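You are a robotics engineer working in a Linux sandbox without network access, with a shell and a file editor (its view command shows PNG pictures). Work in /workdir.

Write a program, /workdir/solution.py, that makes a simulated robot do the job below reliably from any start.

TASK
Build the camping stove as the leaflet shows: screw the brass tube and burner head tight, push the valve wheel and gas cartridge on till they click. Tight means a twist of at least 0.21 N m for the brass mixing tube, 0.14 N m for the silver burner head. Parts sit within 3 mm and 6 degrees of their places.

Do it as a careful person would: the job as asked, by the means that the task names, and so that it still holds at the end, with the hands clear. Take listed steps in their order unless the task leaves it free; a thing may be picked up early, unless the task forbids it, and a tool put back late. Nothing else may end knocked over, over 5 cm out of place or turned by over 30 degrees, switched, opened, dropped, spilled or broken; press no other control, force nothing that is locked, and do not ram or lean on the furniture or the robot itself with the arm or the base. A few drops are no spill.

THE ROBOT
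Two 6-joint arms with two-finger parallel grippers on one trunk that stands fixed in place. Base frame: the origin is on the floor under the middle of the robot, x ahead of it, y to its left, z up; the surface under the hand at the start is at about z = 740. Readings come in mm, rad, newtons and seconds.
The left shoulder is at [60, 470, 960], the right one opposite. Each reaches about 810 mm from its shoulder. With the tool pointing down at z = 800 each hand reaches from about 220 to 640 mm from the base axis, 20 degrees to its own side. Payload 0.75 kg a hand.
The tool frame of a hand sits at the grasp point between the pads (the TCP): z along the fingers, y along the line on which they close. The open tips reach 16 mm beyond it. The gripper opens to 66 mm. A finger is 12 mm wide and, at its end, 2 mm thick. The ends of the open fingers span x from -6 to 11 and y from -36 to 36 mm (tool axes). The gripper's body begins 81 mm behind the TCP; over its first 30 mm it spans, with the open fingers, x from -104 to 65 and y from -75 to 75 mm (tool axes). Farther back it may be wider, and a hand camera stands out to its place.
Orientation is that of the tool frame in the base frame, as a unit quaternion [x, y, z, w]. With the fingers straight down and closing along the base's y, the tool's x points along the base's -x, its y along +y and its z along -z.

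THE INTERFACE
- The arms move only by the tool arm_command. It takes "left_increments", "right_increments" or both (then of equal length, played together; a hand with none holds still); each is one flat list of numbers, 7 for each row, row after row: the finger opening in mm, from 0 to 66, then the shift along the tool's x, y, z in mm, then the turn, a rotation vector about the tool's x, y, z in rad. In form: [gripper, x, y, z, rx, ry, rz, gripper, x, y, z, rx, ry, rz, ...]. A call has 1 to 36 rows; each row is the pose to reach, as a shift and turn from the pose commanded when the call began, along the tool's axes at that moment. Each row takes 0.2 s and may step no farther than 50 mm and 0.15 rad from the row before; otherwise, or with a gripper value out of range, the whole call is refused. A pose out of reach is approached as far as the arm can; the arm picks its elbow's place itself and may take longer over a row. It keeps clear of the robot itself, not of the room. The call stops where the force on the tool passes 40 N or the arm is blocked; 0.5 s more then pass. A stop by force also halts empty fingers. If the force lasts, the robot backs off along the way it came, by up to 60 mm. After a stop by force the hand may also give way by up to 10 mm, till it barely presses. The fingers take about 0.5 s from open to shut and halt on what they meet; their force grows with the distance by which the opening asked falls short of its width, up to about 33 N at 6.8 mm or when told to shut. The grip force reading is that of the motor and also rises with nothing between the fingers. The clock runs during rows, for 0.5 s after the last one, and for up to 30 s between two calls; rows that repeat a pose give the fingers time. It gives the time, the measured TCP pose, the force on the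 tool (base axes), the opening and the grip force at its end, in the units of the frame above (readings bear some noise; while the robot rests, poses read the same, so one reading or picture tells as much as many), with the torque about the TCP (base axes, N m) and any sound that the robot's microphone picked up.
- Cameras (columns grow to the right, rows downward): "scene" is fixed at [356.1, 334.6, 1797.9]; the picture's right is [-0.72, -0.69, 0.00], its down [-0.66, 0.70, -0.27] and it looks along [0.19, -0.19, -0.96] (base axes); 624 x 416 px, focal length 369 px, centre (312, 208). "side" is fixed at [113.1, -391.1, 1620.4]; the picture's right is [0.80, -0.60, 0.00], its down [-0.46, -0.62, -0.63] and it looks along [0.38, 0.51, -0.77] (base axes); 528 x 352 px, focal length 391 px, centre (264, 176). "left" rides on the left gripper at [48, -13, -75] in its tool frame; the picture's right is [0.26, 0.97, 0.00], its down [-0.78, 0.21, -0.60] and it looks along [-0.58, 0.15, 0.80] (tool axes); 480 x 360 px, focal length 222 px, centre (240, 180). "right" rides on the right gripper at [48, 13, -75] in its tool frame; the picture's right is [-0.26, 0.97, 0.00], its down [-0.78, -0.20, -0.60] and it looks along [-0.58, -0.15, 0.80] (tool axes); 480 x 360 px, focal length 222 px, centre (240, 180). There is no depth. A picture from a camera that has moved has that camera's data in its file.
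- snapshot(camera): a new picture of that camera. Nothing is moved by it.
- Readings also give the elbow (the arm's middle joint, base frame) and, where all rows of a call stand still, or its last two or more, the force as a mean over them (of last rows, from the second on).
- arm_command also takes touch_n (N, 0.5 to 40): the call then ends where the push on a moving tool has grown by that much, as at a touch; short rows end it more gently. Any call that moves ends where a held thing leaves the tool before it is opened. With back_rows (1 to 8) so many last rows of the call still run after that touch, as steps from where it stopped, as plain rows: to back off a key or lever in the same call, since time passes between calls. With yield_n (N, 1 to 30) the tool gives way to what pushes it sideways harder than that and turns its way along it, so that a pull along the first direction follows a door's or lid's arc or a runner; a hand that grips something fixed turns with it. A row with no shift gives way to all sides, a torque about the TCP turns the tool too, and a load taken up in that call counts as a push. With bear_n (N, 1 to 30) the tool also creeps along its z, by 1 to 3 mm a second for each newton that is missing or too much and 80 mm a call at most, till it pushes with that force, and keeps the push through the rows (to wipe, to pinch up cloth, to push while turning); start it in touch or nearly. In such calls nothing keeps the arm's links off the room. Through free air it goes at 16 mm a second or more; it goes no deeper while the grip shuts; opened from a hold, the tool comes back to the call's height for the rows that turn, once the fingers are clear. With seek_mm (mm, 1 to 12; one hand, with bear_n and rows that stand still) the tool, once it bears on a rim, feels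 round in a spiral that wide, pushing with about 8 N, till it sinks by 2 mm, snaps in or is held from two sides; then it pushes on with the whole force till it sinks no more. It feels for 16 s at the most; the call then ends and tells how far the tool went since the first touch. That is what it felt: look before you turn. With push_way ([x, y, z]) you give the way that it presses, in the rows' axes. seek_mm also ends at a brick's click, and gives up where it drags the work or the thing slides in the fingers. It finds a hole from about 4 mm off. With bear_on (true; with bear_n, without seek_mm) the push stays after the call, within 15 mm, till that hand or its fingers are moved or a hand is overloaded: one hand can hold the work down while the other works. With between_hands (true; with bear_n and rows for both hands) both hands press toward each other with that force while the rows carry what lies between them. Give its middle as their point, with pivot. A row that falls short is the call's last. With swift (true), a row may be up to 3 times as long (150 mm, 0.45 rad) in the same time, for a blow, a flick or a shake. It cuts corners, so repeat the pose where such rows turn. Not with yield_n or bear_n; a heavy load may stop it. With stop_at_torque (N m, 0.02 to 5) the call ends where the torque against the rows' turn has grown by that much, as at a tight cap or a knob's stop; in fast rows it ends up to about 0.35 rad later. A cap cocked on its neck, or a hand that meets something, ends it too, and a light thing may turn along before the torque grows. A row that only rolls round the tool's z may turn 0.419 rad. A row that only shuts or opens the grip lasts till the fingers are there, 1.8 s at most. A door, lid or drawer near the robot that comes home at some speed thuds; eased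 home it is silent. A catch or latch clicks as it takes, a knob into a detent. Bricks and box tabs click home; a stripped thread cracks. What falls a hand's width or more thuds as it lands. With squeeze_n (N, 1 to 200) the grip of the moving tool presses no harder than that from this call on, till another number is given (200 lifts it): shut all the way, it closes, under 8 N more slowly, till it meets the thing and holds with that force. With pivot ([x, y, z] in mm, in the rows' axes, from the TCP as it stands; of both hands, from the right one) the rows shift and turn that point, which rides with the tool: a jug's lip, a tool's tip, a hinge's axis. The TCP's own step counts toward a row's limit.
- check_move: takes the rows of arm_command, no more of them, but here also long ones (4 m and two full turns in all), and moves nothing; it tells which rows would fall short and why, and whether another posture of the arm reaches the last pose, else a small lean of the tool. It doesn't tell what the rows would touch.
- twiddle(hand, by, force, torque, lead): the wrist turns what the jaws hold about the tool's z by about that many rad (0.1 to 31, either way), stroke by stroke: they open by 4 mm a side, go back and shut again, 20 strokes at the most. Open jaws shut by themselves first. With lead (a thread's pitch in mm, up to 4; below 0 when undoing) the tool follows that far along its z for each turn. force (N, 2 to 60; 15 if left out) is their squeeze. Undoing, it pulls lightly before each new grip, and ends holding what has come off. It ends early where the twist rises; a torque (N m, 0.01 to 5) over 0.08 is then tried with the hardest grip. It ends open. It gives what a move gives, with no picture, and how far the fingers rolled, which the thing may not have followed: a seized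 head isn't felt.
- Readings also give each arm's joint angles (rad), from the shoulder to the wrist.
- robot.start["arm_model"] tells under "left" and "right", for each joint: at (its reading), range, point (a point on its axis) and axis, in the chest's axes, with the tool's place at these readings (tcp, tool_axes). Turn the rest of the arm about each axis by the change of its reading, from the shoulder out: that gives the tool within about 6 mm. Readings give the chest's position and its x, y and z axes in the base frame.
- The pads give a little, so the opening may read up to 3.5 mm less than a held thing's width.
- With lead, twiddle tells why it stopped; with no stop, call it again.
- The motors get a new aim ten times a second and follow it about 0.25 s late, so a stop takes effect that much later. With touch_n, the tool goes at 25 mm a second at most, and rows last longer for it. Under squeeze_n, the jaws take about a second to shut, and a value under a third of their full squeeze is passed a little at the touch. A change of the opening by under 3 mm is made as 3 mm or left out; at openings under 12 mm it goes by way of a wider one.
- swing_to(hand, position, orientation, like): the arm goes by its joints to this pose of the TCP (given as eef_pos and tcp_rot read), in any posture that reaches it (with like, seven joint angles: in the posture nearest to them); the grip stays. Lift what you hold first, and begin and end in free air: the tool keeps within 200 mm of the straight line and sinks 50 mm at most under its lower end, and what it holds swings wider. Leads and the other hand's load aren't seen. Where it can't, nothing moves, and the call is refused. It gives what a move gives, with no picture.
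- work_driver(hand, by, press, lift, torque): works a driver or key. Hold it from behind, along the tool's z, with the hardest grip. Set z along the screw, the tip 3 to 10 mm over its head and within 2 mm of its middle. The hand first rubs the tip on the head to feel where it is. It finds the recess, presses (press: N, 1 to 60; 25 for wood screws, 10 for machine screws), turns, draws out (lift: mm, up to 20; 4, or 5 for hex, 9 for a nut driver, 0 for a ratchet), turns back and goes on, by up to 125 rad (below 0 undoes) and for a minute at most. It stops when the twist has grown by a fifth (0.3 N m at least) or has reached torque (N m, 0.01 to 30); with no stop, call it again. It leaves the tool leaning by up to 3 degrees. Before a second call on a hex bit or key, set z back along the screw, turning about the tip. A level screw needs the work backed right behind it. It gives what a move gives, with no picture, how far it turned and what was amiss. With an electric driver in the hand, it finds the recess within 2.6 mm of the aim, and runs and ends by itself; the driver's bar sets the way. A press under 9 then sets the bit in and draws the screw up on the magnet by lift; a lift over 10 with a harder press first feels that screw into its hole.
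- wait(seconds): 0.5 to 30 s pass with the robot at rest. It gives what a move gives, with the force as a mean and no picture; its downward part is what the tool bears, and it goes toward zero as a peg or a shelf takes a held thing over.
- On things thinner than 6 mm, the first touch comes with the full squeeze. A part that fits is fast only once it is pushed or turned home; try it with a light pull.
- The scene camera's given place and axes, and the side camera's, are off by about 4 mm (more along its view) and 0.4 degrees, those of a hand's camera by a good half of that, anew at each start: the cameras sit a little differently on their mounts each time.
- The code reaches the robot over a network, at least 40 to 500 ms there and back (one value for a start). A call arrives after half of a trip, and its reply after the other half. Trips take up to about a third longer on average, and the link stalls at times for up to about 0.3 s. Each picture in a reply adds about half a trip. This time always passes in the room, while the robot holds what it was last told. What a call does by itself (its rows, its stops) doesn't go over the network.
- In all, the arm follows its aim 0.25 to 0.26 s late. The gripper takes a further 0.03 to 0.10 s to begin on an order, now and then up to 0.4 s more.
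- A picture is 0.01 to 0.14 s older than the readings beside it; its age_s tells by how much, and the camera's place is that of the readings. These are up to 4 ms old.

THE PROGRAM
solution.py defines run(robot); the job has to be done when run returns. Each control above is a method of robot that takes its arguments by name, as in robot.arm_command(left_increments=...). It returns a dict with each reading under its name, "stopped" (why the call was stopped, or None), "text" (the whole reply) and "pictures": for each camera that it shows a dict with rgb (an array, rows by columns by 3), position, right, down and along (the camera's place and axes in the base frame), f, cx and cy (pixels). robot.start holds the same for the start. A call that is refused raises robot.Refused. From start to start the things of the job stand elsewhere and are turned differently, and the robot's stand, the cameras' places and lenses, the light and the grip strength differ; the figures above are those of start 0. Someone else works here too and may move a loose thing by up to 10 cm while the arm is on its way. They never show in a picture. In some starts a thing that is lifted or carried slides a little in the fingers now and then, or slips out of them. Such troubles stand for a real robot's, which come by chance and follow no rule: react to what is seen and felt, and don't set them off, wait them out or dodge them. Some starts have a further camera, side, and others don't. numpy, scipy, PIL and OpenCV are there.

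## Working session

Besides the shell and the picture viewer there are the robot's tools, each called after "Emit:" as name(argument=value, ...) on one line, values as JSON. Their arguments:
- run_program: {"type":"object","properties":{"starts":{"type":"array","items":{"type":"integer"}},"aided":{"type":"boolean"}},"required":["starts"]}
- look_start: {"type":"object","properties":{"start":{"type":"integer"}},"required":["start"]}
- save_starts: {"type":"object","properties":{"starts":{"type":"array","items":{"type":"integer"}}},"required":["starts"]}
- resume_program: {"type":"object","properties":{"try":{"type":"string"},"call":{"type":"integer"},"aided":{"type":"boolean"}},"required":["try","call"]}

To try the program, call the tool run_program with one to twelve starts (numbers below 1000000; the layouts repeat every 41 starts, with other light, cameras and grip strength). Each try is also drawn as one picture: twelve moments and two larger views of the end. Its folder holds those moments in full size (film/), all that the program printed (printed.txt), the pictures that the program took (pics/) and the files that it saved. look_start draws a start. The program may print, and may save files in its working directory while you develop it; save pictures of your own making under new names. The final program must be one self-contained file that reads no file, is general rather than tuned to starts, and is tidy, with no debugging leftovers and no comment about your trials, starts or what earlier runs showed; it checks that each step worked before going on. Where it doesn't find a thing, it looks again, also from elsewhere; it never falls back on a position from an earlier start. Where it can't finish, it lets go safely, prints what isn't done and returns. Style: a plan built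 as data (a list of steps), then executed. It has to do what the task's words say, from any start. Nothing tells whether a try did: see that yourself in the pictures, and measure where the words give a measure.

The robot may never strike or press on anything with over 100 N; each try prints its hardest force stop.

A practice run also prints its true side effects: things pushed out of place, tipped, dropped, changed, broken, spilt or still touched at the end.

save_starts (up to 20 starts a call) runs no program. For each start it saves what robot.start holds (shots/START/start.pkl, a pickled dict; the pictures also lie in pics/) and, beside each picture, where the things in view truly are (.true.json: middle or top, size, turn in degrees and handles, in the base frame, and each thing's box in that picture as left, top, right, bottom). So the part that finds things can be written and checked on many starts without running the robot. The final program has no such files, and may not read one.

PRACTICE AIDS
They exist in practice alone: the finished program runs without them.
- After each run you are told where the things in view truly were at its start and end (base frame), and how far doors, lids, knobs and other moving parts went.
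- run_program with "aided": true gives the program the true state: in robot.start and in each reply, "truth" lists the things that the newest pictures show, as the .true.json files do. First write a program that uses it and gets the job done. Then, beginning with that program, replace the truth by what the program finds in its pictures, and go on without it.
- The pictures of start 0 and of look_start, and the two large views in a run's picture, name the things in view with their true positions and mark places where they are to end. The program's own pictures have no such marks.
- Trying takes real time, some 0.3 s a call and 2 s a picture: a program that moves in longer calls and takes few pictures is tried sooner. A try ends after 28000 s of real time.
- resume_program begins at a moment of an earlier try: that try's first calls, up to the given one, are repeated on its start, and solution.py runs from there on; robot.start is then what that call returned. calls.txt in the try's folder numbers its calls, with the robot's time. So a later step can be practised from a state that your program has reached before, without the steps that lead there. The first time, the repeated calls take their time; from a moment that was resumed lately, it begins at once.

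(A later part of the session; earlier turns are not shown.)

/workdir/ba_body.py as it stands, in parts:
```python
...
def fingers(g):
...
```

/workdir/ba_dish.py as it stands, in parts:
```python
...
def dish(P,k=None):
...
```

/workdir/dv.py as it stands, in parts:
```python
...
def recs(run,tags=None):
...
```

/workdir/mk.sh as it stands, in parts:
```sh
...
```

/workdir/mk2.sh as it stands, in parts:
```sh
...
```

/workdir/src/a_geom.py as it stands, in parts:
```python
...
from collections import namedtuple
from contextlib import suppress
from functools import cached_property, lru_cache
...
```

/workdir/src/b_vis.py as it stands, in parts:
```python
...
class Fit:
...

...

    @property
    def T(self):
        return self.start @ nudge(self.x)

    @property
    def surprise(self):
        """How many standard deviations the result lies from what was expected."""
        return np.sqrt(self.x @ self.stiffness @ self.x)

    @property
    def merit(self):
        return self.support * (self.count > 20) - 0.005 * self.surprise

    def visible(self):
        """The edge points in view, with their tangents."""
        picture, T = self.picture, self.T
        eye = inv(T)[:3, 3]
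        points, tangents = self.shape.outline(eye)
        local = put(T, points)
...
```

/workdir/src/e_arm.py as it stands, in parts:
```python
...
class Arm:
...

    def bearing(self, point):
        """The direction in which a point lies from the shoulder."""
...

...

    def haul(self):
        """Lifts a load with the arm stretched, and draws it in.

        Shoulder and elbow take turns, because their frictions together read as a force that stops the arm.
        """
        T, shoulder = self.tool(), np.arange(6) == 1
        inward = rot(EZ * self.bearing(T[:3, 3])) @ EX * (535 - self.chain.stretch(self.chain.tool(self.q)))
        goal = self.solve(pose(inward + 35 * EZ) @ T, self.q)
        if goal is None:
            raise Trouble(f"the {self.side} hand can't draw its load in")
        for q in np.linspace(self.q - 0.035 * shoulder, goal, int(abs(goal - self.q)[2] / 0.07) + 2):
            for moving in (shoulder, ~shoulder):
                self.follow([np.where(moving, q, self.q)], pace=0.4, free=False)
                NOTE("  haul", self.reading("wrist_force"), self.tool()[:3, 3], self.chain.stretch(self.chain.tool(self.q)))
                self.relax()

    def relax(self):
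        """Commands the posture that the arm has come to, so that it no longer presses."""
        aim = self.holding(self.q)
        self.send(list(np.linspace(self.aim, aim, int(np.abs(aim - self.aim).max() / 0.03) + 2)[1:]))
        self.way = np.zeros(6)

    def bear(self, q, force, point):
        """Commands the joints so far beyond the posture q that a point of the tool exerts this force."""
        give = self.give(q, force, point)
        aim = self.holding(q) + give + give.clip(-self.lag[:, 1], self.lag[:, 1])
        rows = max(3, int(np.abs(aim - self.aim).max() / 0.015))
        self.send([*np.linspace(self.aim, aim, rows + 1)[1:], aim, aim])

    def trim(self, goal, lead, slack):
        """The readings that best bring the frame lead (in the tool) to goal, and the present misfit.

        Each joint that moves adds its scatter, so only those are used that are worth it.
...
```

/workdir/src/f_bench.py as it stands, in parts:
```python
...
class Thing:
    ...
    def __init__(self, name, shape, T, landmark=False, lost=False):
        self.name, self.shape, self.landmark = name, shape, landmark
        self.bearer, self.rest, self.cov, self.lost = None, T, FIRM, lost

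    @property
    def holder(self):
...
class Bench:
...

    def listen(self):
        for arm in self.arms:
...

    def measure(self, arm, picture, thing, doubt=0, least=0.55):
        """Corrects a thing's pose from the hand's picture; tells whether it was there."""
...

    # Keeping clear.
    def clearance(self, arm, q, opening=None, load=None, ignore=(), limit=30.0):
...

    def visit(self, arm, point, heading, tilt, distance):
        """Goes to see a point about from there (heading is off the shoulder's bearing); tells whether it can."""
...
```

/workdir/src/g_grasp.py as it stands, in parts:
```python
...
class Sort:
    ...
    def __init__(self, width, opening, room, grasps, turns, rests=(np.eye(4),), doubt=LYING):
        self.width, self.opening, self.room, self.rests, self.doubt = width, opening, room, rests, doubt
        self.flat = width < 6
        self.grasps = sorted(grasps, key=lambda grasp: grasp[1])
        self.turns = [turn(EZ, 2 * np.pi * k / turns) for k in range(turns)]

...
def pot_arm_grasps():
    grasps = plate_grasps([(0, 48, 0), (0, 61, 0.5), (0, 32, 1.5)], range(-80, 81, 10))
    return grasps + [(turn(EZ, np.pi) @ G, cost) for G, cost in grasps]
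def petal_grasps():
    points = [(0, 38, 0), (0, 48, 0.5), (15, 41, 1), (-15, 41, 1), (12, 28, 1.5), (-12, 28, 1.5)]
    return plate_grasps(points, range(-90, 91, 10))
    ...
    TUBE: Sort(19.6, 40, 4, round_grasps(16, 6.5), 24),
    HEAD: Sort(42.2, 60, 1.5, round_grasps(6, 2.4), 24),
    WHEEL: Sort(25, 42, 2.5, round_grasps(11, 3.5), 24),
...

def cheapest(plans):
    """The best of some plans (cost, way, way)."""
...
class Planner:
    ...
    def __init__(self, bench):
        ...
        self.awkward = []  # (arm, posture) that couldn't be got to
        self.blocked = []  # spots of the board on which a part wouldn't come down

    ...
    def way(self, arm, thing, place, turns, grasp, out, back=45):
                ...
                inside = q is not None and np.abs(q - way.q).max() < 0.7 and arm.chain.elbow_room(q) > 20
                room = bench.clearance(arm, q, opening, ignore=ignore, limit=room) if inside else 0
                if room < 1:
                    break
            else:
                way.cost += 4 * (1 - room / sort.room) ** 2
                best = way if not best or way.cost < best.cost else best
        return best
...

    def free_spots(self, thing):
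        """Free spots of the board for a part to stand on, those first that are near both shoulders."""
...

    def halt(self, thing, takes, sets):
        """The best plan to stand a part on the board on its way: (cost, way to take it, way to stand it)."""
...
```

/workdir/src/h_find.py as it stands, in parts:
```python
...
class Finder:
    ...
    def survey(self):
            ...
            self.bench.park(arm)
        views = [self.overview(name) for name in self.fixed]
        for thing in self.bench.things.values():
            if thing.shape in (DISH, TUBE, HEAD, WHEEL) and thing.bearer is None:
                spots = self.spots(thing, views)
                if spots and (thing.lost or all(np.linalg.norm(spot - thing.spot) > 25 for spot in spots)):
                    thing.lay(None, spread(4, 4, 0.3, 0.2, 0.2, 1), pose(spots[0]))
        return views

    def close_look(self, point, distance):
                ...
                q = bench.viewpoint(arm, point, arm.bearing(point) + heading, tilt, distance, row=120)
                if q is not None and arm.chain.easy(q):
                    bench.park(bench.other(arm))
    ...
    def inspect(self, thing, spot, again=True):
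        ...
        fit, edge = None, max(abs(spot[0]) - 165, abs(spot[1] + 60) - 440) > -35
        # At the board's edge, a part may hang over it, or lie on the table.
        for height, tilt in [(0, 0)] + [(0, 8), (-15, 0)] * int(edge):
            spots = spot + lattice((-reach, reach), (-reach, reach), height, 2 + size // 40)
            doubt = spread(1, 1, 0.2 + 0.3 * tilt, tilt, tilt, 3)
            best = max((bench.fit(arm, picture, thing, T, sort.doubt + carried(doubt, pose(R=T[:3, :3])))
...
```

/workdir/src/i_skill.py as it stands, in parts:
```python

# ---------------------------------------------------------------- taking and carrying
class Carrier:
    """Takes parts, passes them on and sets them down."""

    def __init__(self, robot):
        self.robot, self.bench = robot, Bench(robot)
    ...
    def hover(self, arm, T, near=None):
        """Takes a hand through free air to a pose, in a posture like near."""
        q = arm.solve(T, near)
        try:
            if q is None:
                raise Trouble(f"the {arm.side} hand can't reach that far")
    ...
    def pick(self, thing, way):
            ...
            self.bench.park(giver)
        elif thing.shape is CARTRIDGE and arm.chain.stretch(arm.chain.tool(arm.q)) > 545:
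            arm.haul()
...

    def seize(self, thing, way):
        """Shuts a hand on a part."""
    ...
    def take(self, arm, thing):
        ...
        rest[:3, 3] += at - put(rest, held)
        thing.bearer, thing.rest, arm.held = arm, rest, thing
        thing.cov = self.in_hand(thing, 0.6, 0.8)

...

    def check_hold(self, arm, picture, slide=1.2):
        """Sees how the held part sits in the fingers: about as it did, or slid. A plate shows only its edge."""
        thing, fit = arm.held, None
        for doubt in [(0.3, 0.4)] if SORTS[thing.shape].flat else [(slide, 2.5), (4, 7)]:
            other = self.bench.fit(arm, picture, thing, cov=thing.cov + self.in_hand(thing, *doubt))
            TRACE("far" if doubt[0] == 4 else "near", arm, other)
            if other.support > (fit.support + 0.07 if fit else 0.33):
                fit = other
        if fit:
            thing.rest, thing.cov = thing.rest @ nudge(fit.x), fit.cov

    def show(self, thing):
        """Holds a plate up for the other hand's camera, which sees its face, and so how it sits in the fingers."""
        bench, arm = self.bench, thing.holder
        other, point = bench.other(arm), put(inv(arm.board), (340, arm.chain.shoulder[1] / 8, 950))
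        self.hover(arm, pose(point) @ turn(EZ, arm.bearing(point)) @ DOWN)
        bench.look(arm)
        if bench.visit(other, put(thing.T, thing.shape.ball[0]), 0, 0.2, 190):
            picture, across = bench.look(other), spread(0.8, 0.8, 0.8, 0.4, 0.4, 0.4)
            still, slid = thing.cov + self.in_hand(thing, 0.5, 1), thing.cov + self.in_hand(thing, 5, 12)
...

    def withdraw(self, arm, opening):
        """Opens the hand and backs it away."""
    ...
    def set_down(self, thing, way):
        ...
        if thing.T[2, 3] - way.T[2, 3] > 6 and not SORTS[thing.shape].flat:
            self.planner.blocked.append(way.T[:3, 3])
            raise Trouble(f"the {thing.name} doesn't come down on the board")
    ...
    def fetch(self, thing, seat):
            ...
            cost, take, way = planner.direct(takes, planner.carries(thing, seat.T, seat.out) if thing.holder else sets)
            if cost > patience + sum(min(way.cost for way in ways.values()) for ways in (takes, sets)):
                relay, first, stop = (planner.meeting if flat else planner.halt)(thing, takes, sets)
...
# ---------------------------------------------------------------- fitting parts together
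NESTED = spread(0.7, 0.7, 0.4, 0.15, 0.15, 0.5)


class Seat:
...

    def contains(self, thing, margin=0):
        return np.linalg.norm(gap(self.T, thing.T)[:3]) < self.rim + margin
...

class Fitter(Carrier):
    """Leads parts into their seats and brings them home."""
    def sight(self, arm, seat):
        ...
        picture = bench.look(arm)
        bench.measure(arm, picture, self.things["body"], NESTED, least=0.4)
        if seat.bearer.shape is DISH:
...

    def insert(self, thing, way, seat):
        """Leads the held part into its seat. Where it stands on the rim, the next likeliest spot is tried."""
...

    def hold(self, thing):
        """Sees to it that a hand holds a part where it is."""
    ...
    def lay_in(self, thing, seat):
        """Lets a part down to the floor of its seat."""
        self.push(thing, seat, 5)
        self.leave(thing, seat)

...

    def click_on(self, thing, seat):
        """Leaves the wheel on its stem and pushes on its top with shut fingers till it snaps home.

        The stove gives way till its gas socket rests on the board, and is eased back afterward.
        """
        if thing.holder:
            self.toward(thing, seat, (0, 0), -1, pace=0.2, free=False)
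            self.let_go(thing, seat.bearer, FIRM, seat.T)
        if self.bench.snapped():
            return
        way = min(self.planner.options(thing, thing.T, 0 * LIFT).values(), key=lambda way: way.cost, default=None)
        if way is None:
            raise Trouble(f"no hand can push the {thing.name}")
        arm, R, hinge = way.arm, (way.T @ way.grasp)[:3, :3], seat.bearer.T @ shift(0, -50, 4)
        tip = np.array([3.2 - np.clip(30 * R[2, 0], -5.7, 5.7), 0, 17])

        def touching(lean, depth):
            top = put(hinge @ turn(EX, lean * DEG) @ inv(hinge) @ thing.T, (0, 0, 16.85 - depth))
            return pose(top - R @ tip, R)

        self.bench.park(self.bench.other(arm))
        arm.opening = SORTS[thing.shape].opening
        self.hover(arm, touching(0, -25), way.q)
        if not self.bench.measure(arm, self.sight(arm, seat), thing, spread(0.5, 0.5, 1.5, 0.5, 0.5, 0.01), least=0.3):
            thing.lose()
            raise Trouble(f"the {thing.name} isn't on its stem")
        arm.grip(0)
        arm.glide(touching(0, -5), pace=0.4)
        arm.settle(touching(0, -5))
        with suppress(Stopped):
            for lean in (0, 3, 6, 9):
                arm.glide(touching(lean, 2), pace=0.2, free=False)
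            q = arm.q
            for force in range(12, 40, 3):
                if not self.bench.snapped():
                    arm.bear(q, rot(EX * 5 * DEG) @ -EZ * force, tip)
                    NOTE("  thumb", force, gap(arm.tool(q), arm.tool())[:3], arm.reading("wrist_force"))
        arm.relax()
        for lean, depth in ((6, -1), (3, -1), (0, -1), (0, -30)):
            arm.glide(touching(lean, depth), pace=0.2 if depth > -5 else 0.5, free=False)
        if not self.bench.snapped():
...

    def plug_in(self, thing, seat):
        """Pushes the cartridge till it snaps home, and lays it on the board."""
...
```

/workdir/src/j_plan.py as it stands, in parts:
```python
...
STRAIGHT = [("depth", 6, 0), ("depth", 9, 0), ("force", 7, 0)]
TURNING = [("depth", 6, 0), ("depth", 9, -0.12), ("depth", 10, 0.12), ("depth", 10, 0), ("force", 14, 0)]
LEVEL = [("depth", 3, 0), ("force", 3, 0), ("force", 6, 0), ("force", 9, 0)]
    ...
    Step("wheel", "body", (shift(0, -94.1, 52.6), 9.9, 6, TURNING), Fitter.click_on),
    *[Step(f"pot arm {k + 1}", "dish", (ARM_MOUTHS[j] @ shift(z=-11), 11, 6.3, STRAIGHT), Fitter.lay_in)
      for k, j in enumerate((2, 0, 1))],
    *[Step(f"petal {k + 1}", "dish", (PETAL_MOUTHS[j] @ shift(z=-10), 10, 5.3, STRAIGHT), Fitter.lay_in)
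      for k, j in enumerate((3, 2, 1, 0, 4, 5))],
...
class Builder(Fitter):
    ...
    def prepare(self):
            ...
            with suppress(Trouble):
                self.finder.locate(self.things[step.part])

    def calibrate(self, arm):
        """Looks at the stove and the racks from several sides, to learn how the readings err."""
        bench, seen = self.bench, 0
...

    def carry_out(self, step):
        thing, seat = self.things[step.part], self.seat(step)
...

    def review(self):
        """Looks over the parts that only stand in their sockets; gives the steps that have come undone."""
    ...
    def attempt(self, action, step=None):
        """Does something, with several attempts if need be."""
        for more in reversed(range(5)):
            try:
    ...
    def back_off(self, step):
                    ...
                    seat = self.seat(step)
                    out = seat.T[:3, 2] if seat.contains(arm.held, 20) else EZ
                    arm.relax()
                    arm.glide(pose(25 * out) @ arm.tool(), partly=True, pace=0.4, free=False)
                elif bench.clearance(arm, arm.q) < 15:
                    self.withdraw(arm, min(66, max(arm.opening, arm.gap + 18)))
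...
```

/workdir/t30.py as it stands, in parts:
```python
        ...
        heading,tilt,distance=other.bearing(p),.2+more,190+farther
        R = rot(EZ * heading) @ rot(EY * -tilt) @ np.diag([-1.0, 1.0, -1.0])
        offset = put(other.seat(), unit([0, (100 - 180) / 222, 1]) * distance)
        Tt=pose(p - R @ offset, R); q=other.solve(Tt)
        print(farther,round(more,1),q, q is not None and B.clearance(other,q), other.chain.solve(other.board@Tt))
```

```bash
cd /workdir && export OMP_NUM_THREADS=1 && cat > t38.py <<'EOF'
exec(open('t37.py').read().split("if __name__")[0])
for n,name in ((30,'head'),(33,'wheel')):
  W=world(n); B=W.bench; th=W.things[name]; sort=SORTS[th.shape]; print(th.T[:3,3],B.left.board[:3,3])
  for withdish in (0,1):
    if withdish: W.things['dish'].rest=W.seat(PLAN[0]).T
    for op in (sort.opening,sort.width+7):
      res=[]
      for arm in B.arms:
        for G,c in sort.grasps:
          for a in range(0,360,5):
            T=pose(th.T[:3,3])@turn(EZ,a*DEG)@G; q=arm.solve(T)
            if q is None: continue
            r=min(B.clearance(arm,qq,op,ignore=(th,B.other(arm)),limit=6) if qq is not None else -9 for qq in (q,arm.solve(T@shift(z=-15),q),arm.solve(T@shift(z=-30),q),arm.solve(shift(z=22)@T,q)))
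            res.append((round(r,1),arm.side[0],a,np.round(T[:2,2],2),round(arm.chain.stretch(arm.chain.tool(q)))))
      print(withdish,op,*sorted(res,key=lambda r:-r[0])[:5],sep='\n   ')
EOF
python t38.py | sed 's/np.float64//; s/array//'
```

```text
[ 88. -23.   0.] [458.  50. 755.]
0
   60
   ((0.1), 'l', 340, ([ 0.32, -0.12]), 594)
   ((-2.2), 'l', 335, ([ 0.31, -0.14]), 592)
   ((-2.4), 'l', 175, ([ 0.5 , -0.04]), 576)
   ((-3.1), 'l', 165, ([ 0.33, -0.09]), 592)
   ((-4.6), 'l', 325, ([ 0.28, -0.2 ]), 589)
0
   49.2
   ((1.0), 'l', 340, ([ 0.32, -0.12]), 594)
   ((-1.7), 'l', 335, ([ 0.31, -0.14]), 592)
   ((-3.2), 'l', 330, ([ 0.3 , -0.17]), 590)
   ((-3.6), 'l', 165, ([ 0.33, -0.09]), 592)
   ((-4.6), 'l', 180, ([ 0.5, -0. ]), 583)
1
   60
   ((0.1), 'l', 340, ([ 0.32, -0.12]), 594)
   ((-2.2), 'l', 335, ([ 0.31, -0.14]), 592)
   ((-3.1), 'l', 165, ([ 0.33, -0.09]), 592)
   ((-4.6), 'l', 325, ([ 0.28, -0.2 ]), 589)
   ((-5.1), 'l', 330, ([ 0.3 , -0.17]), 590)
1
   49.2
   ((0.2), 'l', 340, ([ 0.32, -0.12]), 594)
   ((-1.7), 'l', 335, ([ 0.31, -0.14]), 592)
   ((-3.2), 'l', 330, ([ 0.3 , -0.17]), 590)
   ((-3.6), 'l', 165, ([ 0.33, -0.09]), 592)
   ((-5.4), 'l', 325, ([ 0.28, -0.2 ]), 589)
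[129. -97.   0.] [458. 100. 755.]
0
   42
   ((2.8), 'l', 290, ([ 0.26, -0.72]), 572)
   ((2.7), 'l', 295, ([ 0.27, -0.58]), 585)
   ((1.2), 'l', 300, ([ 0.32, -0.56]), 580)
   ((-1.4), 'l', 295, ([ 0.32, -0.69]), 564)
   ((-3.9), 'l', 305, ([ 0.37, -0.53]), 576)
0
   32
   ((2.8), 'l', 290, ([ 0.26, -0.72]), 572)
   ((2.7), 'l', 295, ([ 0.27, -0.58]), 585)
   ((1.2), 'l', 300, ([ 0.32, -0.56]), 580)
   ((-1.4), 'l', 295, ([ 0.32, -0.69]), 564)
   ((-3.9), 'l', 305, ([ 0.37, -0.53]), 576)
1
   42
   ((-1.7), 'l', 295, ([ 0.27, -0.58]), 585)
   ((-2.2), 'l', 290, ([ 0.26, -0.72]), 572)
   ((-4.2), 'l', 300, ([ 0.32, -0.56]), 580)
   ((-4.9), 'l', 105, ([ 0.2 , -0.74]), 578)
   ((-5.7), 'l', 305, ([ 0.37, -0.53]), 576)
1
   32
   ((-1.7), 'l', 295, ([ 0.27, -0.58]), 585)
   ((-2.2), 'l', 290, ([ 0.26, -0.72]), 572)
   ((-4.2), 'l', 300, ([ 0.32, -0.56]), 580)
   ((-4.9), 'l', 105, ([ 0.2 , -0.74]), 578)
   ((-5.7), 'l', 305, ([ 0.37, -0.53]), 576)
```

```bash
cd /workdir && cat ed.py && cat > p.py <<'EOF'
from ed import *
sub('a_geom','from contextlib import suppress','from contextlib import contextmanager, suppress')
# ---- arm
between('e_arm','    def haul(self):','    def relax(self):','''    def haul(self):
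        """Lifts a heavy load and draws it in, if the arm is stretched.

        There the frictions of shoulder and elbow read as a force that stops the arm, unless they
        cancel: so the two take turns, each while the other goes back a little.
        """
        for _ in range(10):
            T, q, path = self.chain.tool(self.q), self.q, []
            if self.chain.stretch(T) < 545:
                break
            rise = max(10, 90 - put(self.held.T, self.held.shape.skin)[:, 2].min())
            for step in [(0, -0.004)] + [(-rise / 580 / 4, 0)] * 4 + [(0.004, 0)] + [(0, 0.045)] * 4:
                wrist = self.chain.frames(q + np.r_[0, step, 0, 0, 0])[4][:3, 3]
                q = self.chain.solve(pose(wrist + self.chain.hand * T[:3, 2], T[:3, :3]), q)
                path.append(q)
            with suppress(Stopped):
                self.follow(path, pace=0.5, free=False)
            NOTE("  haul", self.reading("wrist_force"), self.tool()[:3, 3], self.chain.stretch(self.chain.tool(self.q)))

''')
# ---- bench
between('f_bench','    def measure(self','    # Keeping clear.','''    def measure(self, arm, picture, thing, *doubts, least=0.55):
        """Corrects a thing's pose from the hand's picture; tells whether it was there.

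        Each further doubt is granted only if it leads to a clearly better fit.
        """
        best = None
        for doubt in doubts:
            if best is None or best.support < 0.68:
                fit = self.fit(arm, picture, thing, cov=thing.cov + doubt)
                TRACE(thing.name, arm, fit)
                if fit.count >= 15 and fit.support > (best.support + 0.07 if best else least):
                    best = fit
        if best:
            thing.rest, thing.cov = thing.rest @ nudge(best.x), best.cov
        return bool(best)

''')
sub('f_bench','''    def listen(self):''','''    @contextmanager
    def supposing(self, places):
        """Lets the planning go on as if some loose things had other poses."""
        before = {thing: thing.rest for thing in places}
        try:
            for thing, T in places.items():
                thing.rest = T
            yield
        finally:
            for thing, T in before.items():
                thing.rest = T

    def listen(self):''')
sub('f_bench','''        self.bearer, self.rest, self.cov, self.lost = None, T, FIRM, lost
''','''        self.bearer, self.rest, self.cov, self.lost = None, T, FIRM, lost
        self.misses = []  # spots beside its seat's axis at which it has stood on the rim
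''')
sub('f_bench','''    def visit(self, arm, point, heading, tilt, distance):''','''    def visit(self, arm, point, heading, tilt, distance):''')
# ---- planner
sub('g_grasp','round_grasps(6, 2.4), 24)','round_grasps(6, 2.4, (0.0, 7.5 * DEG)), 24)')
sub('g_grasp','[(0, 48, 0), (0, 61, 0.5), (0, 32, 1.5)]','[(0, 48, 0), (0, 32, 1), (0, 61, 2)]')
sub('g_grasp','[(0, 38, 0), (0, 48, 0.5), (15, 41, 1), (-15, 41, 1), (12, 28, 1.5), (-12, 28, 1.5)]','[(0, 38, 0), (0, 48, 1), (15, 41, 2), (-15, 41, 2), (12, 28, 2), (-12, 28, 2)]')
sub('g_grasp','''        self.blocked = []  # spots of the board on which a part wouldn't come down''','''        self.blocked = []  # (spot, radius) of the board on which no part is to be stood''')
sub('g_grasp','''                room = bench.clearance(arm, q, opening, ignore=ignore, limit=room) if inside else 0
                if room < 1:
                    break
            else:
                way.cost += 4 * (1 - room / sort.room) ** 2
''','''                room = bench.clearance(arm, q, opening, ignore=ignore, limit=room) if inside else -np.inf
                if room < sort.least_room:
                    break
            else:
                way.cost += 4 * (1 - max(room, 1) / sort.room) ** 2 + (room < 1) * (25 - 4 * room)
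''')
sub('g_grasp','''        self.flat = width < 6
''','''        self.flat = width < 6
        self.least_room = 1 if self.flat else -3  # at a pinch, a finger may brush past something
''')
between('g_grasp','    def free_spots(self, thing):','    def halt(','''    @property
    def spots(self):
        """Spots of the board, those first that are near both shoulders."""
        return sorted((np.array([x, y, 0.0]) for x in range(-135, 136, 10) for y in range(-450, 120, 10)),
                      key=lambda spot: max(arm.distance(spot) for arm in self.bench.arms))

    def free_spots(self, thing):
        """Poses in which a part has room to stand on the board."""
        others = [other for other in self.bench.things.values() if other is not thing and other.shape not in (TABLE, BOARD)]
        given = []
        for spot in self.spots:
            if all(np.linalg.norm(spot - other) > radius for other, radius in given + self.blocked) \\
                    and apart(thing.shape, pose(spot + EZ), RACKS, np.eye(4), 10) >= 10 \\
                    and all(apart(thing.shape, pose(spot), other.shape, other.T, 12) >= 12 for other in others):
                given.append((spot, 25))
                yield pose(spot) @ turn(EZ, len(given) * 25 * DEG)

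''')
sub('g_grasp','''def cheapest(plans):''','''def easiest(ways):
    """The least cost of the ways in a dict."""
    return min((way.cost for way in ways.values()), default=np.inf)


def cheapest(plans):''')
# ---- finder
sub('h_find','''                spots = self.spots(thing, views)
                if spots and (thing.lost or all(np.linalg.norm(spot - thing.spot) > 25 for spot in spots)):
''','''                spots = self.spots(thing, views)
                covered = thing is not dish and np.linalg.norm(thing.spot - dish.spot) < 60
                if spots and (thing.lost or not covered and all(np.linalg.norm(spot - thing.spot) > 25 for spot in spots)):
''')
sub('h_find','''        views = [self.overview(name) for name in self.fixed]
''','''        views, dish = [self.overview(name) for name in self.fixed], self.bench.things["dish"]
''')
sub('h_find','''                if q is not None and arm.chain.easy(q):''','''                if q is not None and arm.chain.easy(q) and not arm.held:''')
EOF
python p.py; grep -n "def sub" -A6 ed.py | head -3
```

```text
def _p(f): return '/workdir/src/'+f+('' if f.endswith('.py') else '.py')
def sub(f,a,b,n=1):
    f=_p(f); s=open(f).read(); assert s.count(a)>=1,(f,a); open(f,'w').write(s.replace(a,b,n))
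def between(f,a,b,new):
    f=_p(f); s=open(f).read(); i=s.index(a); j=s.index(b,i) if b else len(s); open(f,'w').write(s[:i]+new+s[j:])
2:def sub(f,a,b,n=1):
3-    f=_p(f); s=open(f).read(); assert s.count(a)>=1,(f,a); open(f,'w').write(s.replace(a,b,n))
4-def between(f,a,b,new):
```

```bash
cd /workdir && export OMP_NUM_THREADS=1 && cat > t39.py <<'EOF'
exec(open('dv.py').read())
R=recs('036_start134'); out=[]
for i in (51,54,55):
    p=R[i]; T0=p.cam@[f for f in p.fits if f[0]=='dish'][0][1]; print(i,T0[:3,3],rotvec(T0)/DEG)
    for h,sd in ((12,spread(4,4,8,10,10,4)),(20,spread(5,5,10,14,14,5))):
        t0=time.time(); f=Fit(p,DISH,inv(p.cam)@shift(z=h)@T0,sd,hands(p)).search().refine(); T=p.cam@f.T
        print('  ',h,round(f.support,2),f.count,T[:3,3],rotvec(T)/DEG,round(time.time()-t0,1))
        g=Fit(p,DISH,f.T,spread(2,2,3,3,3,2),hands(p)).search().refine(); T=p.cam@g.T;print('     again',round(g.support,2),T[:3,3],rotvec(T)/DEG)
EOF
python t39.py; grep -i "dish\|tube" runs/036_start134/printed.txt | head
```

```text
51 [  -3.78 -184.3    -0.09] [ 0.03 -0.08 -3.71]
   12 0.7 1100 [  -5.76 -184.55   21.12] [  4.65 -19.45  -4.5 ] 0.7
     again 0.7 [  -5.76 -184.55   21.14] [  4.65 -19.47  -4.49]
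   20 0.7 1101 [  -5.76 -184.55   21.13] [  4.65 -19.46  -4.5 ] 0.1
     again 0.7 [  -5.76 -184.55   21.14] [  4.65 -19.47  -4.5 ]
54 [  -4.23 -183.99    0.03] [ 0.04 -0.1  -3.49]
   12 0.69 1093 [  -6.2  -184.75   21.35] [  4.63 -19.52  -4.49] 0.7
     again 0.69 [  -6.21 -184.75   21.37] [  4.63 -19.55  -4.5 ]
   20 0.69 1093 [  -6.21 -184.75   21.36] [  4.63 -19.54  -4.49] 0.1
     again 0.69 [  -6.21 -184.75   21.37] [  4.63 -19.55  -4.5 ]
55 [  -5.03 -184.37    0.22] [ -0.03  -0.08 115.75]
   12 0.71 934 [  -6.28 -184.81   21.26] [-17.58 -16.51 113.95] 0.7
     again 0.71 [  -6.28 -184.81   21.27] [-17.6  -16.53 113.95]
   20 0.71 934 [  -6.28 -184.81   21.26] [-17.59 -16.52 113.95] 0.1
     again 0.71 [  -6.28 -184.81   21.27] [-17.6  -16.53 113.95]
Trying again: the dish slipped out of the right hand.
Trying again: the dish isn't to be found.
Trying again: the dish isn't to be found.
Trying again: the dish isn't to be found.
Stopping: the dish isn't to be found.
Not done: dish, tube, head, wheel, pot arm 1, pot arm 2, pot arm 3, petal 1, petal 2, petal 3, petal 4, petal 5, petal 6, cartridge.
```

```bash
cd /workdir && cat > p.py <<'EOF'
from ed import *
sub('h_find','''        # At the board's edge, a part may hang over it, or lie on the table.
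        for height, tilt in [(0, 0)] + [(0, 8), (-15, 0)] * int(edge):
''','''        # At the board's edge, a part may hang over it, or lie on the table; the dish may lie propped up.
        for height, tilt in [(0, 0)] + [(0, 8), (-15, 0)] * int(edge) + [(10, 12)] * (thing.shape is DISH):
''')
sub('h_find','doubt = spread(1, 1, 0.2 + 0.3 * tilt, tilt, tilt, 3)','doubt = spread(1 + tilt / 4, 1 + tilt / 4, 0.2 + 0.05 * tilt ** 2, tilt, tilt, 3)')
f='i_skill'
sub(f,'''        q = arm.solve(T, near)
        try:
''','''        if arm.held and arm.held.shape is CARTRIDGE:
            arm.haul()
        q = arm.solve(T, near)
        try:
''')
between(f,'''        elif thing.shape is CARTRIDGE and arm.chain''','    def seize(','''        elif SORTS[thing.shape].flat:  # straight out from between its neighbours
            arm.glide(pose(3 * out) @ arm.tool(), partly=True, pace=0.4, free=False)
        elif thing.shape is not CARTRIDGE or arm.chain.stretch(arm.chain.tool(arm.q)) < 545:
            arm.glide(pose(out) @ arm.tool(), pace=0.4, free=False)
        NOTE("lifted", thing.T[2, 3], arm.gap)

''')
sub(f,'''        thing.bearer, thing.rest, arm.held = arm, rest, thing
''','''        thing.bearer, thing.rest, thing.misses, arm.held = arm, rest, [], thing
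''')
between(f,'    def check_hold(','    def withdraw(','''    def check_hold(self, arm, picture, slide=1.2):
        """Sees how the held part sits in the fingers: about as it did, or slid. A plate shows only its edge."""
        thing = arm.held
        doubts = [(0.3, 0.4)] if SORTS[thing.shape].flat else [(slide, 2.5), (4, 7)]
        self.bench.measure(arm, picture, thing, *[self.in_hand(thing, *doubt) for doubt in doubts], least=0.33)

    def show(self, thing):
        """Holds a plate up for the other hand's camera, which sees its face, and so how it sits in the fingers."""
        bench, arm = self.bench, thing.holder
        other, point = bench.other(arm), put(inv(arm.board), STAGE)
        tool = pose(point) @ turn(EZ, arm.bearing(point)) @ turn(EY, -0.75) @ DOWN @ shift(z=-25)
        self.hover(arm, tool @ turn(EZ, 0.55 * np.sign(other.chain.shoulder[1])))
        bench.look(arm)
        other.opening = 66.0
        self.hover(other, other.viewing(point, other.bearing(point), 0.65, 205, 140))
        picture, across = bench.look(other), spread(0.8, 0.8, 0.8, 0.4, 0.4, 0.4)
        bench.park(other)
        still, slid = thing.cov + self.in_hand(thing, 0.6, 1.5), thing.cov + self.in_hand(thing, 5, 12)
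''')
EOF
echo
```

```text
(no output)
```

```bash
cd /workdir && cat > p.py <<'EOF'
from ed import *
sub('h_find','''        # At the board's edge, a part may hang over it, or lie on the table.
        for height, tilt in [(0, 0)] + [(0, 8), (-15, 0)] * int(edge):
''','''        # At the board's edge, a part may hang over it, or lie on the table; the dish may lie propped up.
        for height, tilt in [(0, 0)] + [(0, 8), (-15, 0)] * int(edge) + [(10, 12)] * (thing.shape is DISH):
''')
sub('h_find','doubt = spread(1, 1, 0.2 + 0.3 * tilt, tilt, tilt, 3)','doubt = spread(1 + tilt / 4, 1 + tilt / 4, 0.2 + 0.05 * tilt ** 2, tilt, tilt, 3)')
sub('e_arm','''    def bearing(self, point):''','''    def viewing(self, point, heading, tilt, distance, row):
        """The tool's pose in which the camera sees a point from that far, in that row of its picture."""
        R = rot(EZ * heading) @ rot(EY * -tilt) @ DOWN[:3, :3]
        return pose(point - R @ put(self.seat(), unit([0, (row - 180) / 222, 1]) * distance), R)

    def bearing(self, point):''')
sub('f_bench','''        R = rot(EZ * heading) @ rot(EY * -tilt) @ np.diag([-1.0, 1.0, -1.0])
        offset = put(arm.seat(), unit([0, (row - 180) / 222, 1]) * distance)
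        q = arm.solve(pose(np.asarray(point) - R @ offset, R))
''','''        q = arm.solve(arm.viewing(point, heading, tilt, distance, row))
''')
f='i_skill'
sub(f,'''# ---------------------------------------------------------------- taking and carrying
''','''# ---------------------------------------------------------------- taking and carrying
STAGE = np.array([350.0, 0, 930])  # where one hand shows a part to the other, in the base frame


''')
sub(f,'''        q = arm.solve(T, near)
        try:
''','''        if arm.held and arm.held.shape is CARTRIDGE:
            arm.haul()
        q = arm.solve(T, near)
        try:
''')
between(f,'''        elif thing.shape is CARTRIDGE and arm.chain''','    def seize(','''        elif SORTS[thing.shape].flat:  # straight out from between its neighbours
            arm.glide(pose(3 * out) @ arm.tool(), partly=True, pace=0.4, free=False)
        elif thing.shape is not CARTRIDGE or arm.chain.stretch(arm.chain.tool(arm.q)) < 545:
            arm.glide(pose(out) @ arm.tool(), pace=0.4, free=False)
        NOTE("lifted", thing.T[2, 3], arm.gap)

''')
sub(f,'''        thing.bearer, thing.rest, arm.held = arm, rest, thing
''','''        thing.bearer, thing.rest, thing.misses, arm.held = arm, rest, [], thing
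''')
between(f,'    def check_hold(','    def withdraw(','''    def check_hold(self, arm, picture, slide=1.2):
        """Sees how the held part sits in the fingers: about as it did, or slid. A plate shows only its edge."""
        thing = arm.held
        doubts = [(0.3, 0.4)] if SORTS[thing.shape].flat else [(slide, 2.5), (4, 7)]
        self.bench.measure(arm, picture, thing, *[self.in_hand(thing, *doubt) for doubt in doubts], least=0.33)

    def show(self, thing):
        """Holds a plate up for the other hand's camera, which sees its face, and so how it sits in the fingers."""
        bench, arm = self.bench, thing.holder
        other, point = bench.other(arm), put(inv(arm.board), STAGE)
        tool = pose(point) @ turn(EZ, arm.bearing(point)) @ turn(EY, -0.75) @ DOWN @ shift(z=-25)
        self.hover(arm, tool @ turn(EZ, 0.55 * np.sign(other.chain.shoulder[1])))
        bench.look(arm)
        other.opening = 66.0
        self.hover(other, other.viewing(point, other.bearing(point), 0.65, 205, 140))
        picture, across = bench.look(other), spread(0.8, 0.8, 0.8, 0.4, 0.4, 0.4)
        doubts = [thing.cov + self.in_hand(thing, slide, 2.5 * slide) for slide in (0.5, 1.5, 5)]
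        fit = max((bench.fit(other, picture, thing, cov=doubt + 2 * across) for doubt in doubts), key=lambda fit: fit.merit)
        TRACE("shown", other, fit)
        if fit.support > 0.45:
            doubt = min(doubts, key=lambda d: fit.x @ np.linalg.solve(d + across, fit.x) + np.linalg.slogdet(d + across)[1])
            gain = doubt @ np.linalg.inv(doubt + across + fit.cov)
            NOTE("  shown", [d is doubt for d in doubts].index(True), gain @ fit.x * [1, 1, 1, 57, 57, 57])
            thing.rest, thing.cov = thing.rest @ nudge(gain @ fit.x), doubt - gain @ doubt
            thing.misses *= doubt is doubts[0]
        bench.park(other)

''')
sub(f,'self.planner.blocked.append(way.T[:3, 3])','self.planner.blocked.append((way.T[:3, 3], 90))')
sub(f,'''            if cost > patience + sum(min(way.cost for way in ways.values()) for ways in (takes, sets)):''','''            if cost > patience + easiest(takes) + easiest(sets):''')
sub(f,'''NESTED = spread(0.7, 0.7, 0.4, 0.15, 0.15, 0.5)
''','''NESTED = spread(0.7, 0.7, 0.4, 0.15, 0.15, 0.5)
JOLTED = spread(2, 2, 2, 2.5, 1, 1.5)
''')
between(f,'    def contains(self','class Fitter','''    def contains(self, thing, reach=None):
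        return np.linalg.norm(gap(self.T, thing.T)[:3]) < (reach or self.rim)

    def holds(self, off, lenience):
        """Whether a part that is off its seat by this shift and turn counts as sitting right.

        A plate has the play to lean by about 5 degrees, across or along its plane; both at once are too much.
        """
        lean = np.abs(off[3:5]) / DEG
        return (np.abs(off[:3]) < lenience * np.array([2.5, 2.5, 2.0])).all() and lean.max() < 7.5 * lenience \\
            and np.hypot(*lean.clip(0, 5.3)) < 4.6 + 1.4 * lenience


''')
sub(f,'''self.things["body"], NESTED, least=0.4)''','''self.things["body"], NESTED, JOLTED, least=0.4)''')
between(f,'    def insert(self','    def hold(self','''    def likeliest(self, thing):
        """Where the seat's axis most likely lies, given the spots at which the part has stood on the rim."""
        spots, play = lattice((-6, 6), (-6, 6), 0, 0.25)[..., :2], np.array([1.7 if SORTS[thing.shape].flat else 1.2, 1.2])
        odds = (1 + ((spots / play) ** 2).sum(2)) ** -2
        for at in thing.misses:
            odds *= 1 - 0.65 * np.exp(-(((spots - at) / play) ** 4).sum(2))
        return spots.reshape(-1, 2)[cv2.GaussianBlur(odds, (0, 0), 3.5).argmax()]

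    def insert(self, thing, way, seat):
        """Leads the held part into its seat. Where it stands on the rim, the next likeliest spot is tried."""
        arm, flat, drift = way.arm, SORTS[thing.shape].flat, np.zeros(2)
        thing.relabel(inv(way.turn))
        seat.lean = way.lean
        self.hover(arm, self.gate(thing, way, seat), way.q)
        self.check_hold(arm, self.sight(arm, seat))
        self.toward(thing, seat, drift, seat.rim + 10, pace=0.4)
        for n in range(2 if flat else 8):
            aim, stops = self.likeliest(thing), []
            self.toward(thing, seat, aim - drift, seat.rim + 5, pace=0.3)
            self.check_hold(arm, self.sight(arm, seat), 0.4 if n else 1.2)
            arm.settle(seat.at(aim - drift, seat.rim + 3), thing.rest, slack=(0.6, 0.45, 1.5))
            NOTE("  try", n, aim, drift, gap(seat.T, thing.T)[:3])
            for kind, amount, angle in seat.coaxing:
                if kind == "depth":
                    stops.append(self.toward(thing, seat, aim - drift, seat.rim - amount, angle, pace=0.2, free=False))
                else:
                    stops.append(self.push(thing, seat, amount))
                if stops[-1][2] < seat.inside:
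                    # A plate may have gone down beside its socket.
                    if not flat or abs(stops[-1][1]) < 2.7:
                        return
                    break
            thing.misses += [at[:2] for at in stops]
            drift = (drift + 0.4 * (stops[0][:2] - aim).clip(-2, 2)).clip(-2, 2)
            arm.relax()
            self.toward(thing, seat, stops[0][:2] / (1 + flat), seat.rim + 11, pace=0.4, free=False)
            if flat and abs(stops[-1][2] - seat.rim) > 2.5:  # it has moved in the fingers
                break
        raise Trouble(f"the {thing.name} doesn't go into its seat")

''')
sub(f,'''        """Lets a part down to the floor of its seat."""
        self.push(thing, seat, 5)
''','''        """Lets a part down to the floor of its seat, and sets it straight there."""
        self.hold(thing)
        if SORTS[thing.shape].flat:
            for depth in (1, 3):
                if self.toward(thing, seat, gap(seat.T, thing.T)[:2] / 3, -depth, pace=0.2, free=False)[2] < 2:
                    break
        else:
            self.push(thing, seat, 5)
''')
between(f,'    def click_on(self','    def plug_in(self','''    def click_on(self, thing, seat):
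        """Leaves the wheel on its stem and pushes it home."""
        if thing.holder:
            self.toward(thing, seat, (0, 0), -1, pace=0.2, free=False)
            self.let_go(thing, seat.bearer, FIRM, seat.T)
        if not self.bench.snapped():
            self.thumb(thing, seat)
        if not self.bench.snapped():
            raise Trouble(f"the {thing.name} doesn't click")
        thing.lay(seat.bearer, FIRM, seat.T)
        self.bed(seat)

    def thumb(self, thing, seat):
        """Pushes on the wheel's top with shut fingers till it snaps.

        The stove gives way till its gas socket rests on the board, and is eased back afterward.
        """
        way = min(self.planner.options(thing, thing.T, 0 * LIFT).values(), key=lambda way: way.cost, default=None)
        if way is None:
            raise Trouble(f"no hand can push the {thing.name}")
        arm, R, hinge = way.arm, (way.T @ way.grasp)[:3, :3], seat.bearer.T @ shift(0, -50, 4)
        tip = np.array([3.2 - np.clip(30 * R[2, 0], -5.7, 5.7), 0, 17])

        def touching(lean, depth):
            top = put(hinge @ turn(EX, lean * DEG) @ inv(hinge) @ thing.T, (0, 0, 16.85 - depth))
            return pose(top - R @ tip, R)

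        self.bench.park(self.bench.other(arm))
        arm.opening = SORTS[thing.shape].opening
        self.hover(arm, touching(0, -25), way.q)
        if not self.bench.measure(arm, self.sight(arm, seat), thing, spread(0.5, 0.5, 1.5, 0.5, 0.5, 0.01), least=0.3):
            thing.lose()
            raise Trouble(f"the {thing.name} isn't on its stem")
        arm.grip(0)
        arm.glide(touching(0, -5), pace=0.4)
        arm.settle(touching(0, -5))
        with suppress(Stopped):
            for lean in (0, 3, 6, 9):
                arm.glide(touching(lean, 2), pace=0.2, free=False)
            q = arm.q
            for force in range(12, 40, 3):
                if not self.bench.snapped():
                    arm.bear(q, rot(EX * 5 * DEG) @ -EZ * force, tip)
                    NOTE("  thumb", force, gap(arm.tool(q), arm.tool())[:3], arm.reading("wrist_force"))
        arm.relax()
        for lean, depth in ((6, -1), (3, -1), (0, -1), (0, -30)):
            arm.glide(touching(lean, depth), pace=0.2 if depth > -5 else 0.5, free=False)

    def bed(self, seat):
        """Sees that the stove has come down level in its nest; if it has stuck, presses on the dish's far side."""
        bench, arm, body = self.bench, self.bench.left, seat.bearer
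        bench.park(bench.right)
        arm.opening = 66.0
        bench.visit(arm, np.array([0, 10, 30]), -0.4, 0.2, 200)
        bench.measure(arm, bench.look(arm), body, JOLTED, least=0.4)
        NOTE("bed", gap(np.eye(4), body.T) * [1, 1, 1, 57, 57, 57])
        if body.T[2, 1] > 1.3 * DEG:
            spot = put(body.T, (0, 46, 53))
            tools = (pinch(spot, -tilt * DEG, arm.bearing(spot)) for tilt in range(0, 41, 10))
            tool = min(tools, key=lambda T: self.planner.strain(arm, arm.solve(shift(z=-10) @ T)))
            arm.opening = 0.0
            self.hover(arm, shift(z=30) @ tool)
            with suppress(Stopped):
                for height in (4, -8, -16):
                    arm.glide(shift(z=height) @ tool, pace=0.3, free=height > 0)
                    NOTE("  press", height, arm.tool()[:3, 3] - tool[:3, 3], arm.reading("wrist_force"))
            arm.relax()
            arm.glide(shift(z=30) @ tool, pace=0.4, free=False)
            raise Trouble("the stove had stuck aslant in its nest")

''')
f='j_plan'
sub(f,'''TURNING = [''','''GENTLE = [("depth", 6, 0), ("depth", 9, 0)]
TURNING = [''')
sub(f,'11, 6.3, STRAIGHT)','11, 6.3, GENTLE)'); sub(f,'10, 5.3, STRAIGHT)','10, 5.3, GENTLE)')
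between(f,'    def carry_out(self','    def review(self','''    def move_aside(self, step, spot):
        """Stands a step's part elsewhere, well away from a spot."""
        planner, thing, seat = self.planner, self.things[step.part], self.seat(step)
        planner.blocked.append((spot, 125))
        _, take, stop = planner.halt(thing, planner.takes(thing), planner.options(thing, seat.T, seat.out))
        planner.blocked.pop()
        NOTE("aside", thing.name, _, stop and stop.T[:2, 3])
        if take:
            self.pick(thing, take)
            self.set_down(thing, stop)

    def make_room(self):
        """Moves small parts that the growing stove would bar the way to, or that lie where the dish changes hands."""
        planner, dish, seat = self.planner, self.things["dish"], self.seat(PLAN[0])
        small, built = {self.things[step.part]: step for step in PLAN[1:4]}, {dish: seat.T}
        for thing, step in sorted(small.items(), key=lambda item: not item[0].holder):
            with self.bench.supposing(built):
                later = easiest(planner.takes(thing))
            if thing.holder or not thing.lost and later > min(easiest(planner.takes(thing)) + 3, 20):
                self.move_aside(step, np.zeros(3))
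            built[thing] = self.seat(step).T
        sets, halt = planner.options(dish, seat.T, seat.out), planner.spots[0]
        for thing in sorted(small, key=lambda thing: np.linalg.norm(thing.spot - halt)):
            takes = planner.takes(dish)
            if not takes or thing.lost or planner.direct(takes, sets)[0] < 15 or planner.halt(dish, takes, sets)[0] < 15:
                break
            self.move_aside(small[thing], halt)

    def carry_out(self, step):
        thing, seat = self.things[step.part], self.seat(step)
        NOTE("STEP", step.part)
        reach = seat.inside if step.finish is Fitter.lay_in else seat.rim
        if thing.lost or not (SORTS[thing.shape].flat or thing.holder or seat.contains(thing)):
            self.finder.locate(thing)
        if thing.holder or not seat.contains(thing, reach):
            if step is PLAN[0] and not thing.holder:
                self.make_room()
            way = self.fetch(thing, seat)
            self.bench.listen()
            self.insert(thing, way, seat)
        step.finish(self, thing, seat, **step.options)

''')
sub(f,'for more in reversed(range(5)):','for more in reversed(range(7)):')
sub(f,'''                    out = seat.T[:3, 2] if seat.contains(arm.held, 20) else EZ
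                    arm.relax()
                    arm.glide(pose(25 * out) @ arm.tool(), partly=True, pace=0.4, free=False)
''','''                    out = seat.T[:3, 2] if seat.contains(arm.held, seat.rim + 20) else EZ
                    arm.relax()
                    arm.glide(pose(out * (50 if SORTS[arm.held.shape].flat else 25)) @ arm.tool(),
                              partly=True, pace=0.4, free=False)
''')
EOF
python p.py; grep -n "bench.measure" src/*.py | cut -c1-190
```

```text
src/i_skill.py:53:            if not sort.flat and not bench.measure(arm, picture, thing, sort.doubt, least=0.35):
src/i_skill.py:85:        self.bench.measure(arm, picture, thing, *[self.in_hand(thing, *doubt) for doubt in doubts], least=0.33)
src/i_skill.py:225:        bench.measure(arm, picture, self.things["body"], NESTED, JOLTED, least=0.4)
src/i_skill.py:227:            bench.measure(arm, picture, seat.bearer, spread(0.2, 0.2, 0.1, 0.1, 0.1, 0.5), least=0.4)
src/i_skill.py:409:            if not bench.measure(arm, self.sight(arm, seat), thing, spread(0.2, 0.2, 1, 0.3, 0.3, 0.01), least=0.33):
src/i_skill.py:464:        if not self.bench.measure(arm, self.sight(arm, seat), thing, spread(0.5, 0.5, 1.5, 0.5, 0.5, 0.01), least=0.3):
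src/i_skill.py:488:        bench.measure(arm, bench.look(arm), body, JOLTED, least=0.4)
```

```bash
cd /workdir && cat > p.py <<'EOF'
from ed import *
sub('i_skill','''            thing.misses *= doubt is doubts[0]
''','''            if doubt is not doubts[0]:
                thing.misses = []
''')
f='j_plan'
sub(f,'''            if step is PLAN[0] and not thing.holder:
                self.make_room()
''','')
sub(f,'''                self.finder.locate(self.things[step.part])

''','''                self.finder.locate(self.things[step.part])
        self.attempt(self.make_room, PLAN[0])

''')
sub(f,'''            self.set_down(thing, stop)

    def make_room''','''            self.set_down(thing, stop)
        elif thing.holder:
            raise Trouble(f"there is nowhere to stand the {thing.name}")

    def make_room''')
sub(f,'planner.direct(takes, sets)[0] < 15 or','planner.direct(takes, sets)[0] < 4 or')
sub('e_arm','''        """Commands the joints so far beyond the posture q that a point of the tool exerts this force."""
        give = self.give(q, force, point)
        aim = self.holding(q) + give + give.clip(-self.lag[:, 1], self.lag[:, 1])
''','''        """Commands the joints so far beyond the posture q that a point of the tool exerts this force.

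        The robot takes an arm for blocked if it trails too far, which limits the force; tells whether it did.
        """
        give = self.give(q, force, point)
        lead = give + give.clip(-self.lag[:, 1], self.lag[:, 1])
        trail = np.linalg.norm(gap(self.chain.tool(self.q), self.chain.tool(self.holding(q) + lead))[:3])
        aim = self.holding(q) + lead * min(1, 75 / trail)
''')
sub('e_arm','''        self.send([*np.linspace(self.aim, aim, rows + 1)[1:], aim, aim])
''','''        self.send([*np.linspace(self.aim, aim, rows + 1)[1:], aim, aim])
        return trail > 75
''')
EOF
python p.py; cat > src/e18.py <<'EOF'
def main(robot):
    W=Builder(robot); B=W.bench; W.make_room=lambda:None
    loc=W.finder.locate; W.finder.locate=lambda t:None
    W.prepare(); W.finder.locate=loc
    th=W.things['petal 1']; step=PLAN[7]; seat=W.seat(step); NOTE('STEP','showtest')
    way=min([w for w in W.planner.takes(th).values() if w.arm is B.left],key=lambda w:w.cost); T0=th.T@way.turn
    W.pick(th,way); W.show(th); W.show(th); B.park(B.left)
    step=PLAN[-1]; W.attempt(lambda:W.carry_out(step),step)
    W.show(th)
_leave=Fitter.leave
def leave(s,thing,seat):
    arm=thing.holder; R=s.robot
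    def state(t): NOTE('EXP',t,gap(seat.T,thing.T)*[1,1,1,57,57,57],arm.reading('wrist_force'),'trail',np.linalg.norm(gap(arm.chain.tool(arm.q),arm.chain.tool(arm.aim))[:3]))
    try:
        for F in (10,16,20,22,24,26):
            s.push(thing,seat,F); state(F)
            if np.linalg.norm(gap(arm.chain.tool(arm.q),arm.chain.tool(arm.aim))[:3])>70 or gap(seat.T,thing.T)[2]<-7: break
        if gap(seat.T,thing.T)[2]>-7:
          for n in (24,):
            T=arm.chain.tool(arm.aim); way=T[:3,:3].T@unit(T[:3,3]-arm.chain.tool(arm.q)[:3,3])
            arm.send([arm.aim]*8,bear_n=n,push_way=way.tolist()); state('bear%d'%n)
            arm.note(R.wait(seconds=1)); state('after')
    except Trouble as t: NOTE('EXP',t); state('stopped')
    arm.relax(); state('relaxed'); PEEK(s,arm,'end')
    thing.lay(seat.bearer,FIRM,seat.T); s.withdraw(arm,66)
Fitter.leave=leave
EOF
export OMP_NUM_THREADS=1; ./mk.sh e18 && ./mk2.sh 5 9; tail -5 v/m1/notes.txt | cut -c1-200; grep haul v/m1/notes.txt
```

```text
Trying again: the cartridge doesn't click.
start 5 calls 108 pics 31 robot s 409 cpu 13
[362] TROUBLE the cartridge doesn't click
[396] route 8 1
Trying again: the cartridge doesn't click.
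start 9 calls 103 pics 32 robot s 365 cpu 12
[320] TROUBLE the cartridge doesn't click
[353] route 10 0
[380]   push 10 -> [-38.16  -5.74 -31.72   0.52   3.35  -0.53] [-0.5 -0.3 -0.3]
[380] EXP 10 [-38.16  -5.74 -31.72   0.52   3.35  -0.53] [-0.5 -0.3 -0.3] trail 0.7
[381] EXP relaxed [-38.22  -5.76 -31.74   0.52   3.35  -0.53] [-0.5 -0.3 -0.3] trail 0.7
[396] route 8 1
real 13.213629571000638 cpu 13.45269361 {'calls': 0.6293183969755773, 'pics': 0.0} calls 108 pics 0
[345]   haul [-0.5 -0.3 -0.3] [  93.83 -272.62   80.29] 570.4
[348]   haul [-0.5 -0.3 -0.3] [  75.65 -280.98   79.78] 550.39
[352]   haul [-0.5 -0.3 -0.3] [  53.68 -291.07   79.59] 526.23
```

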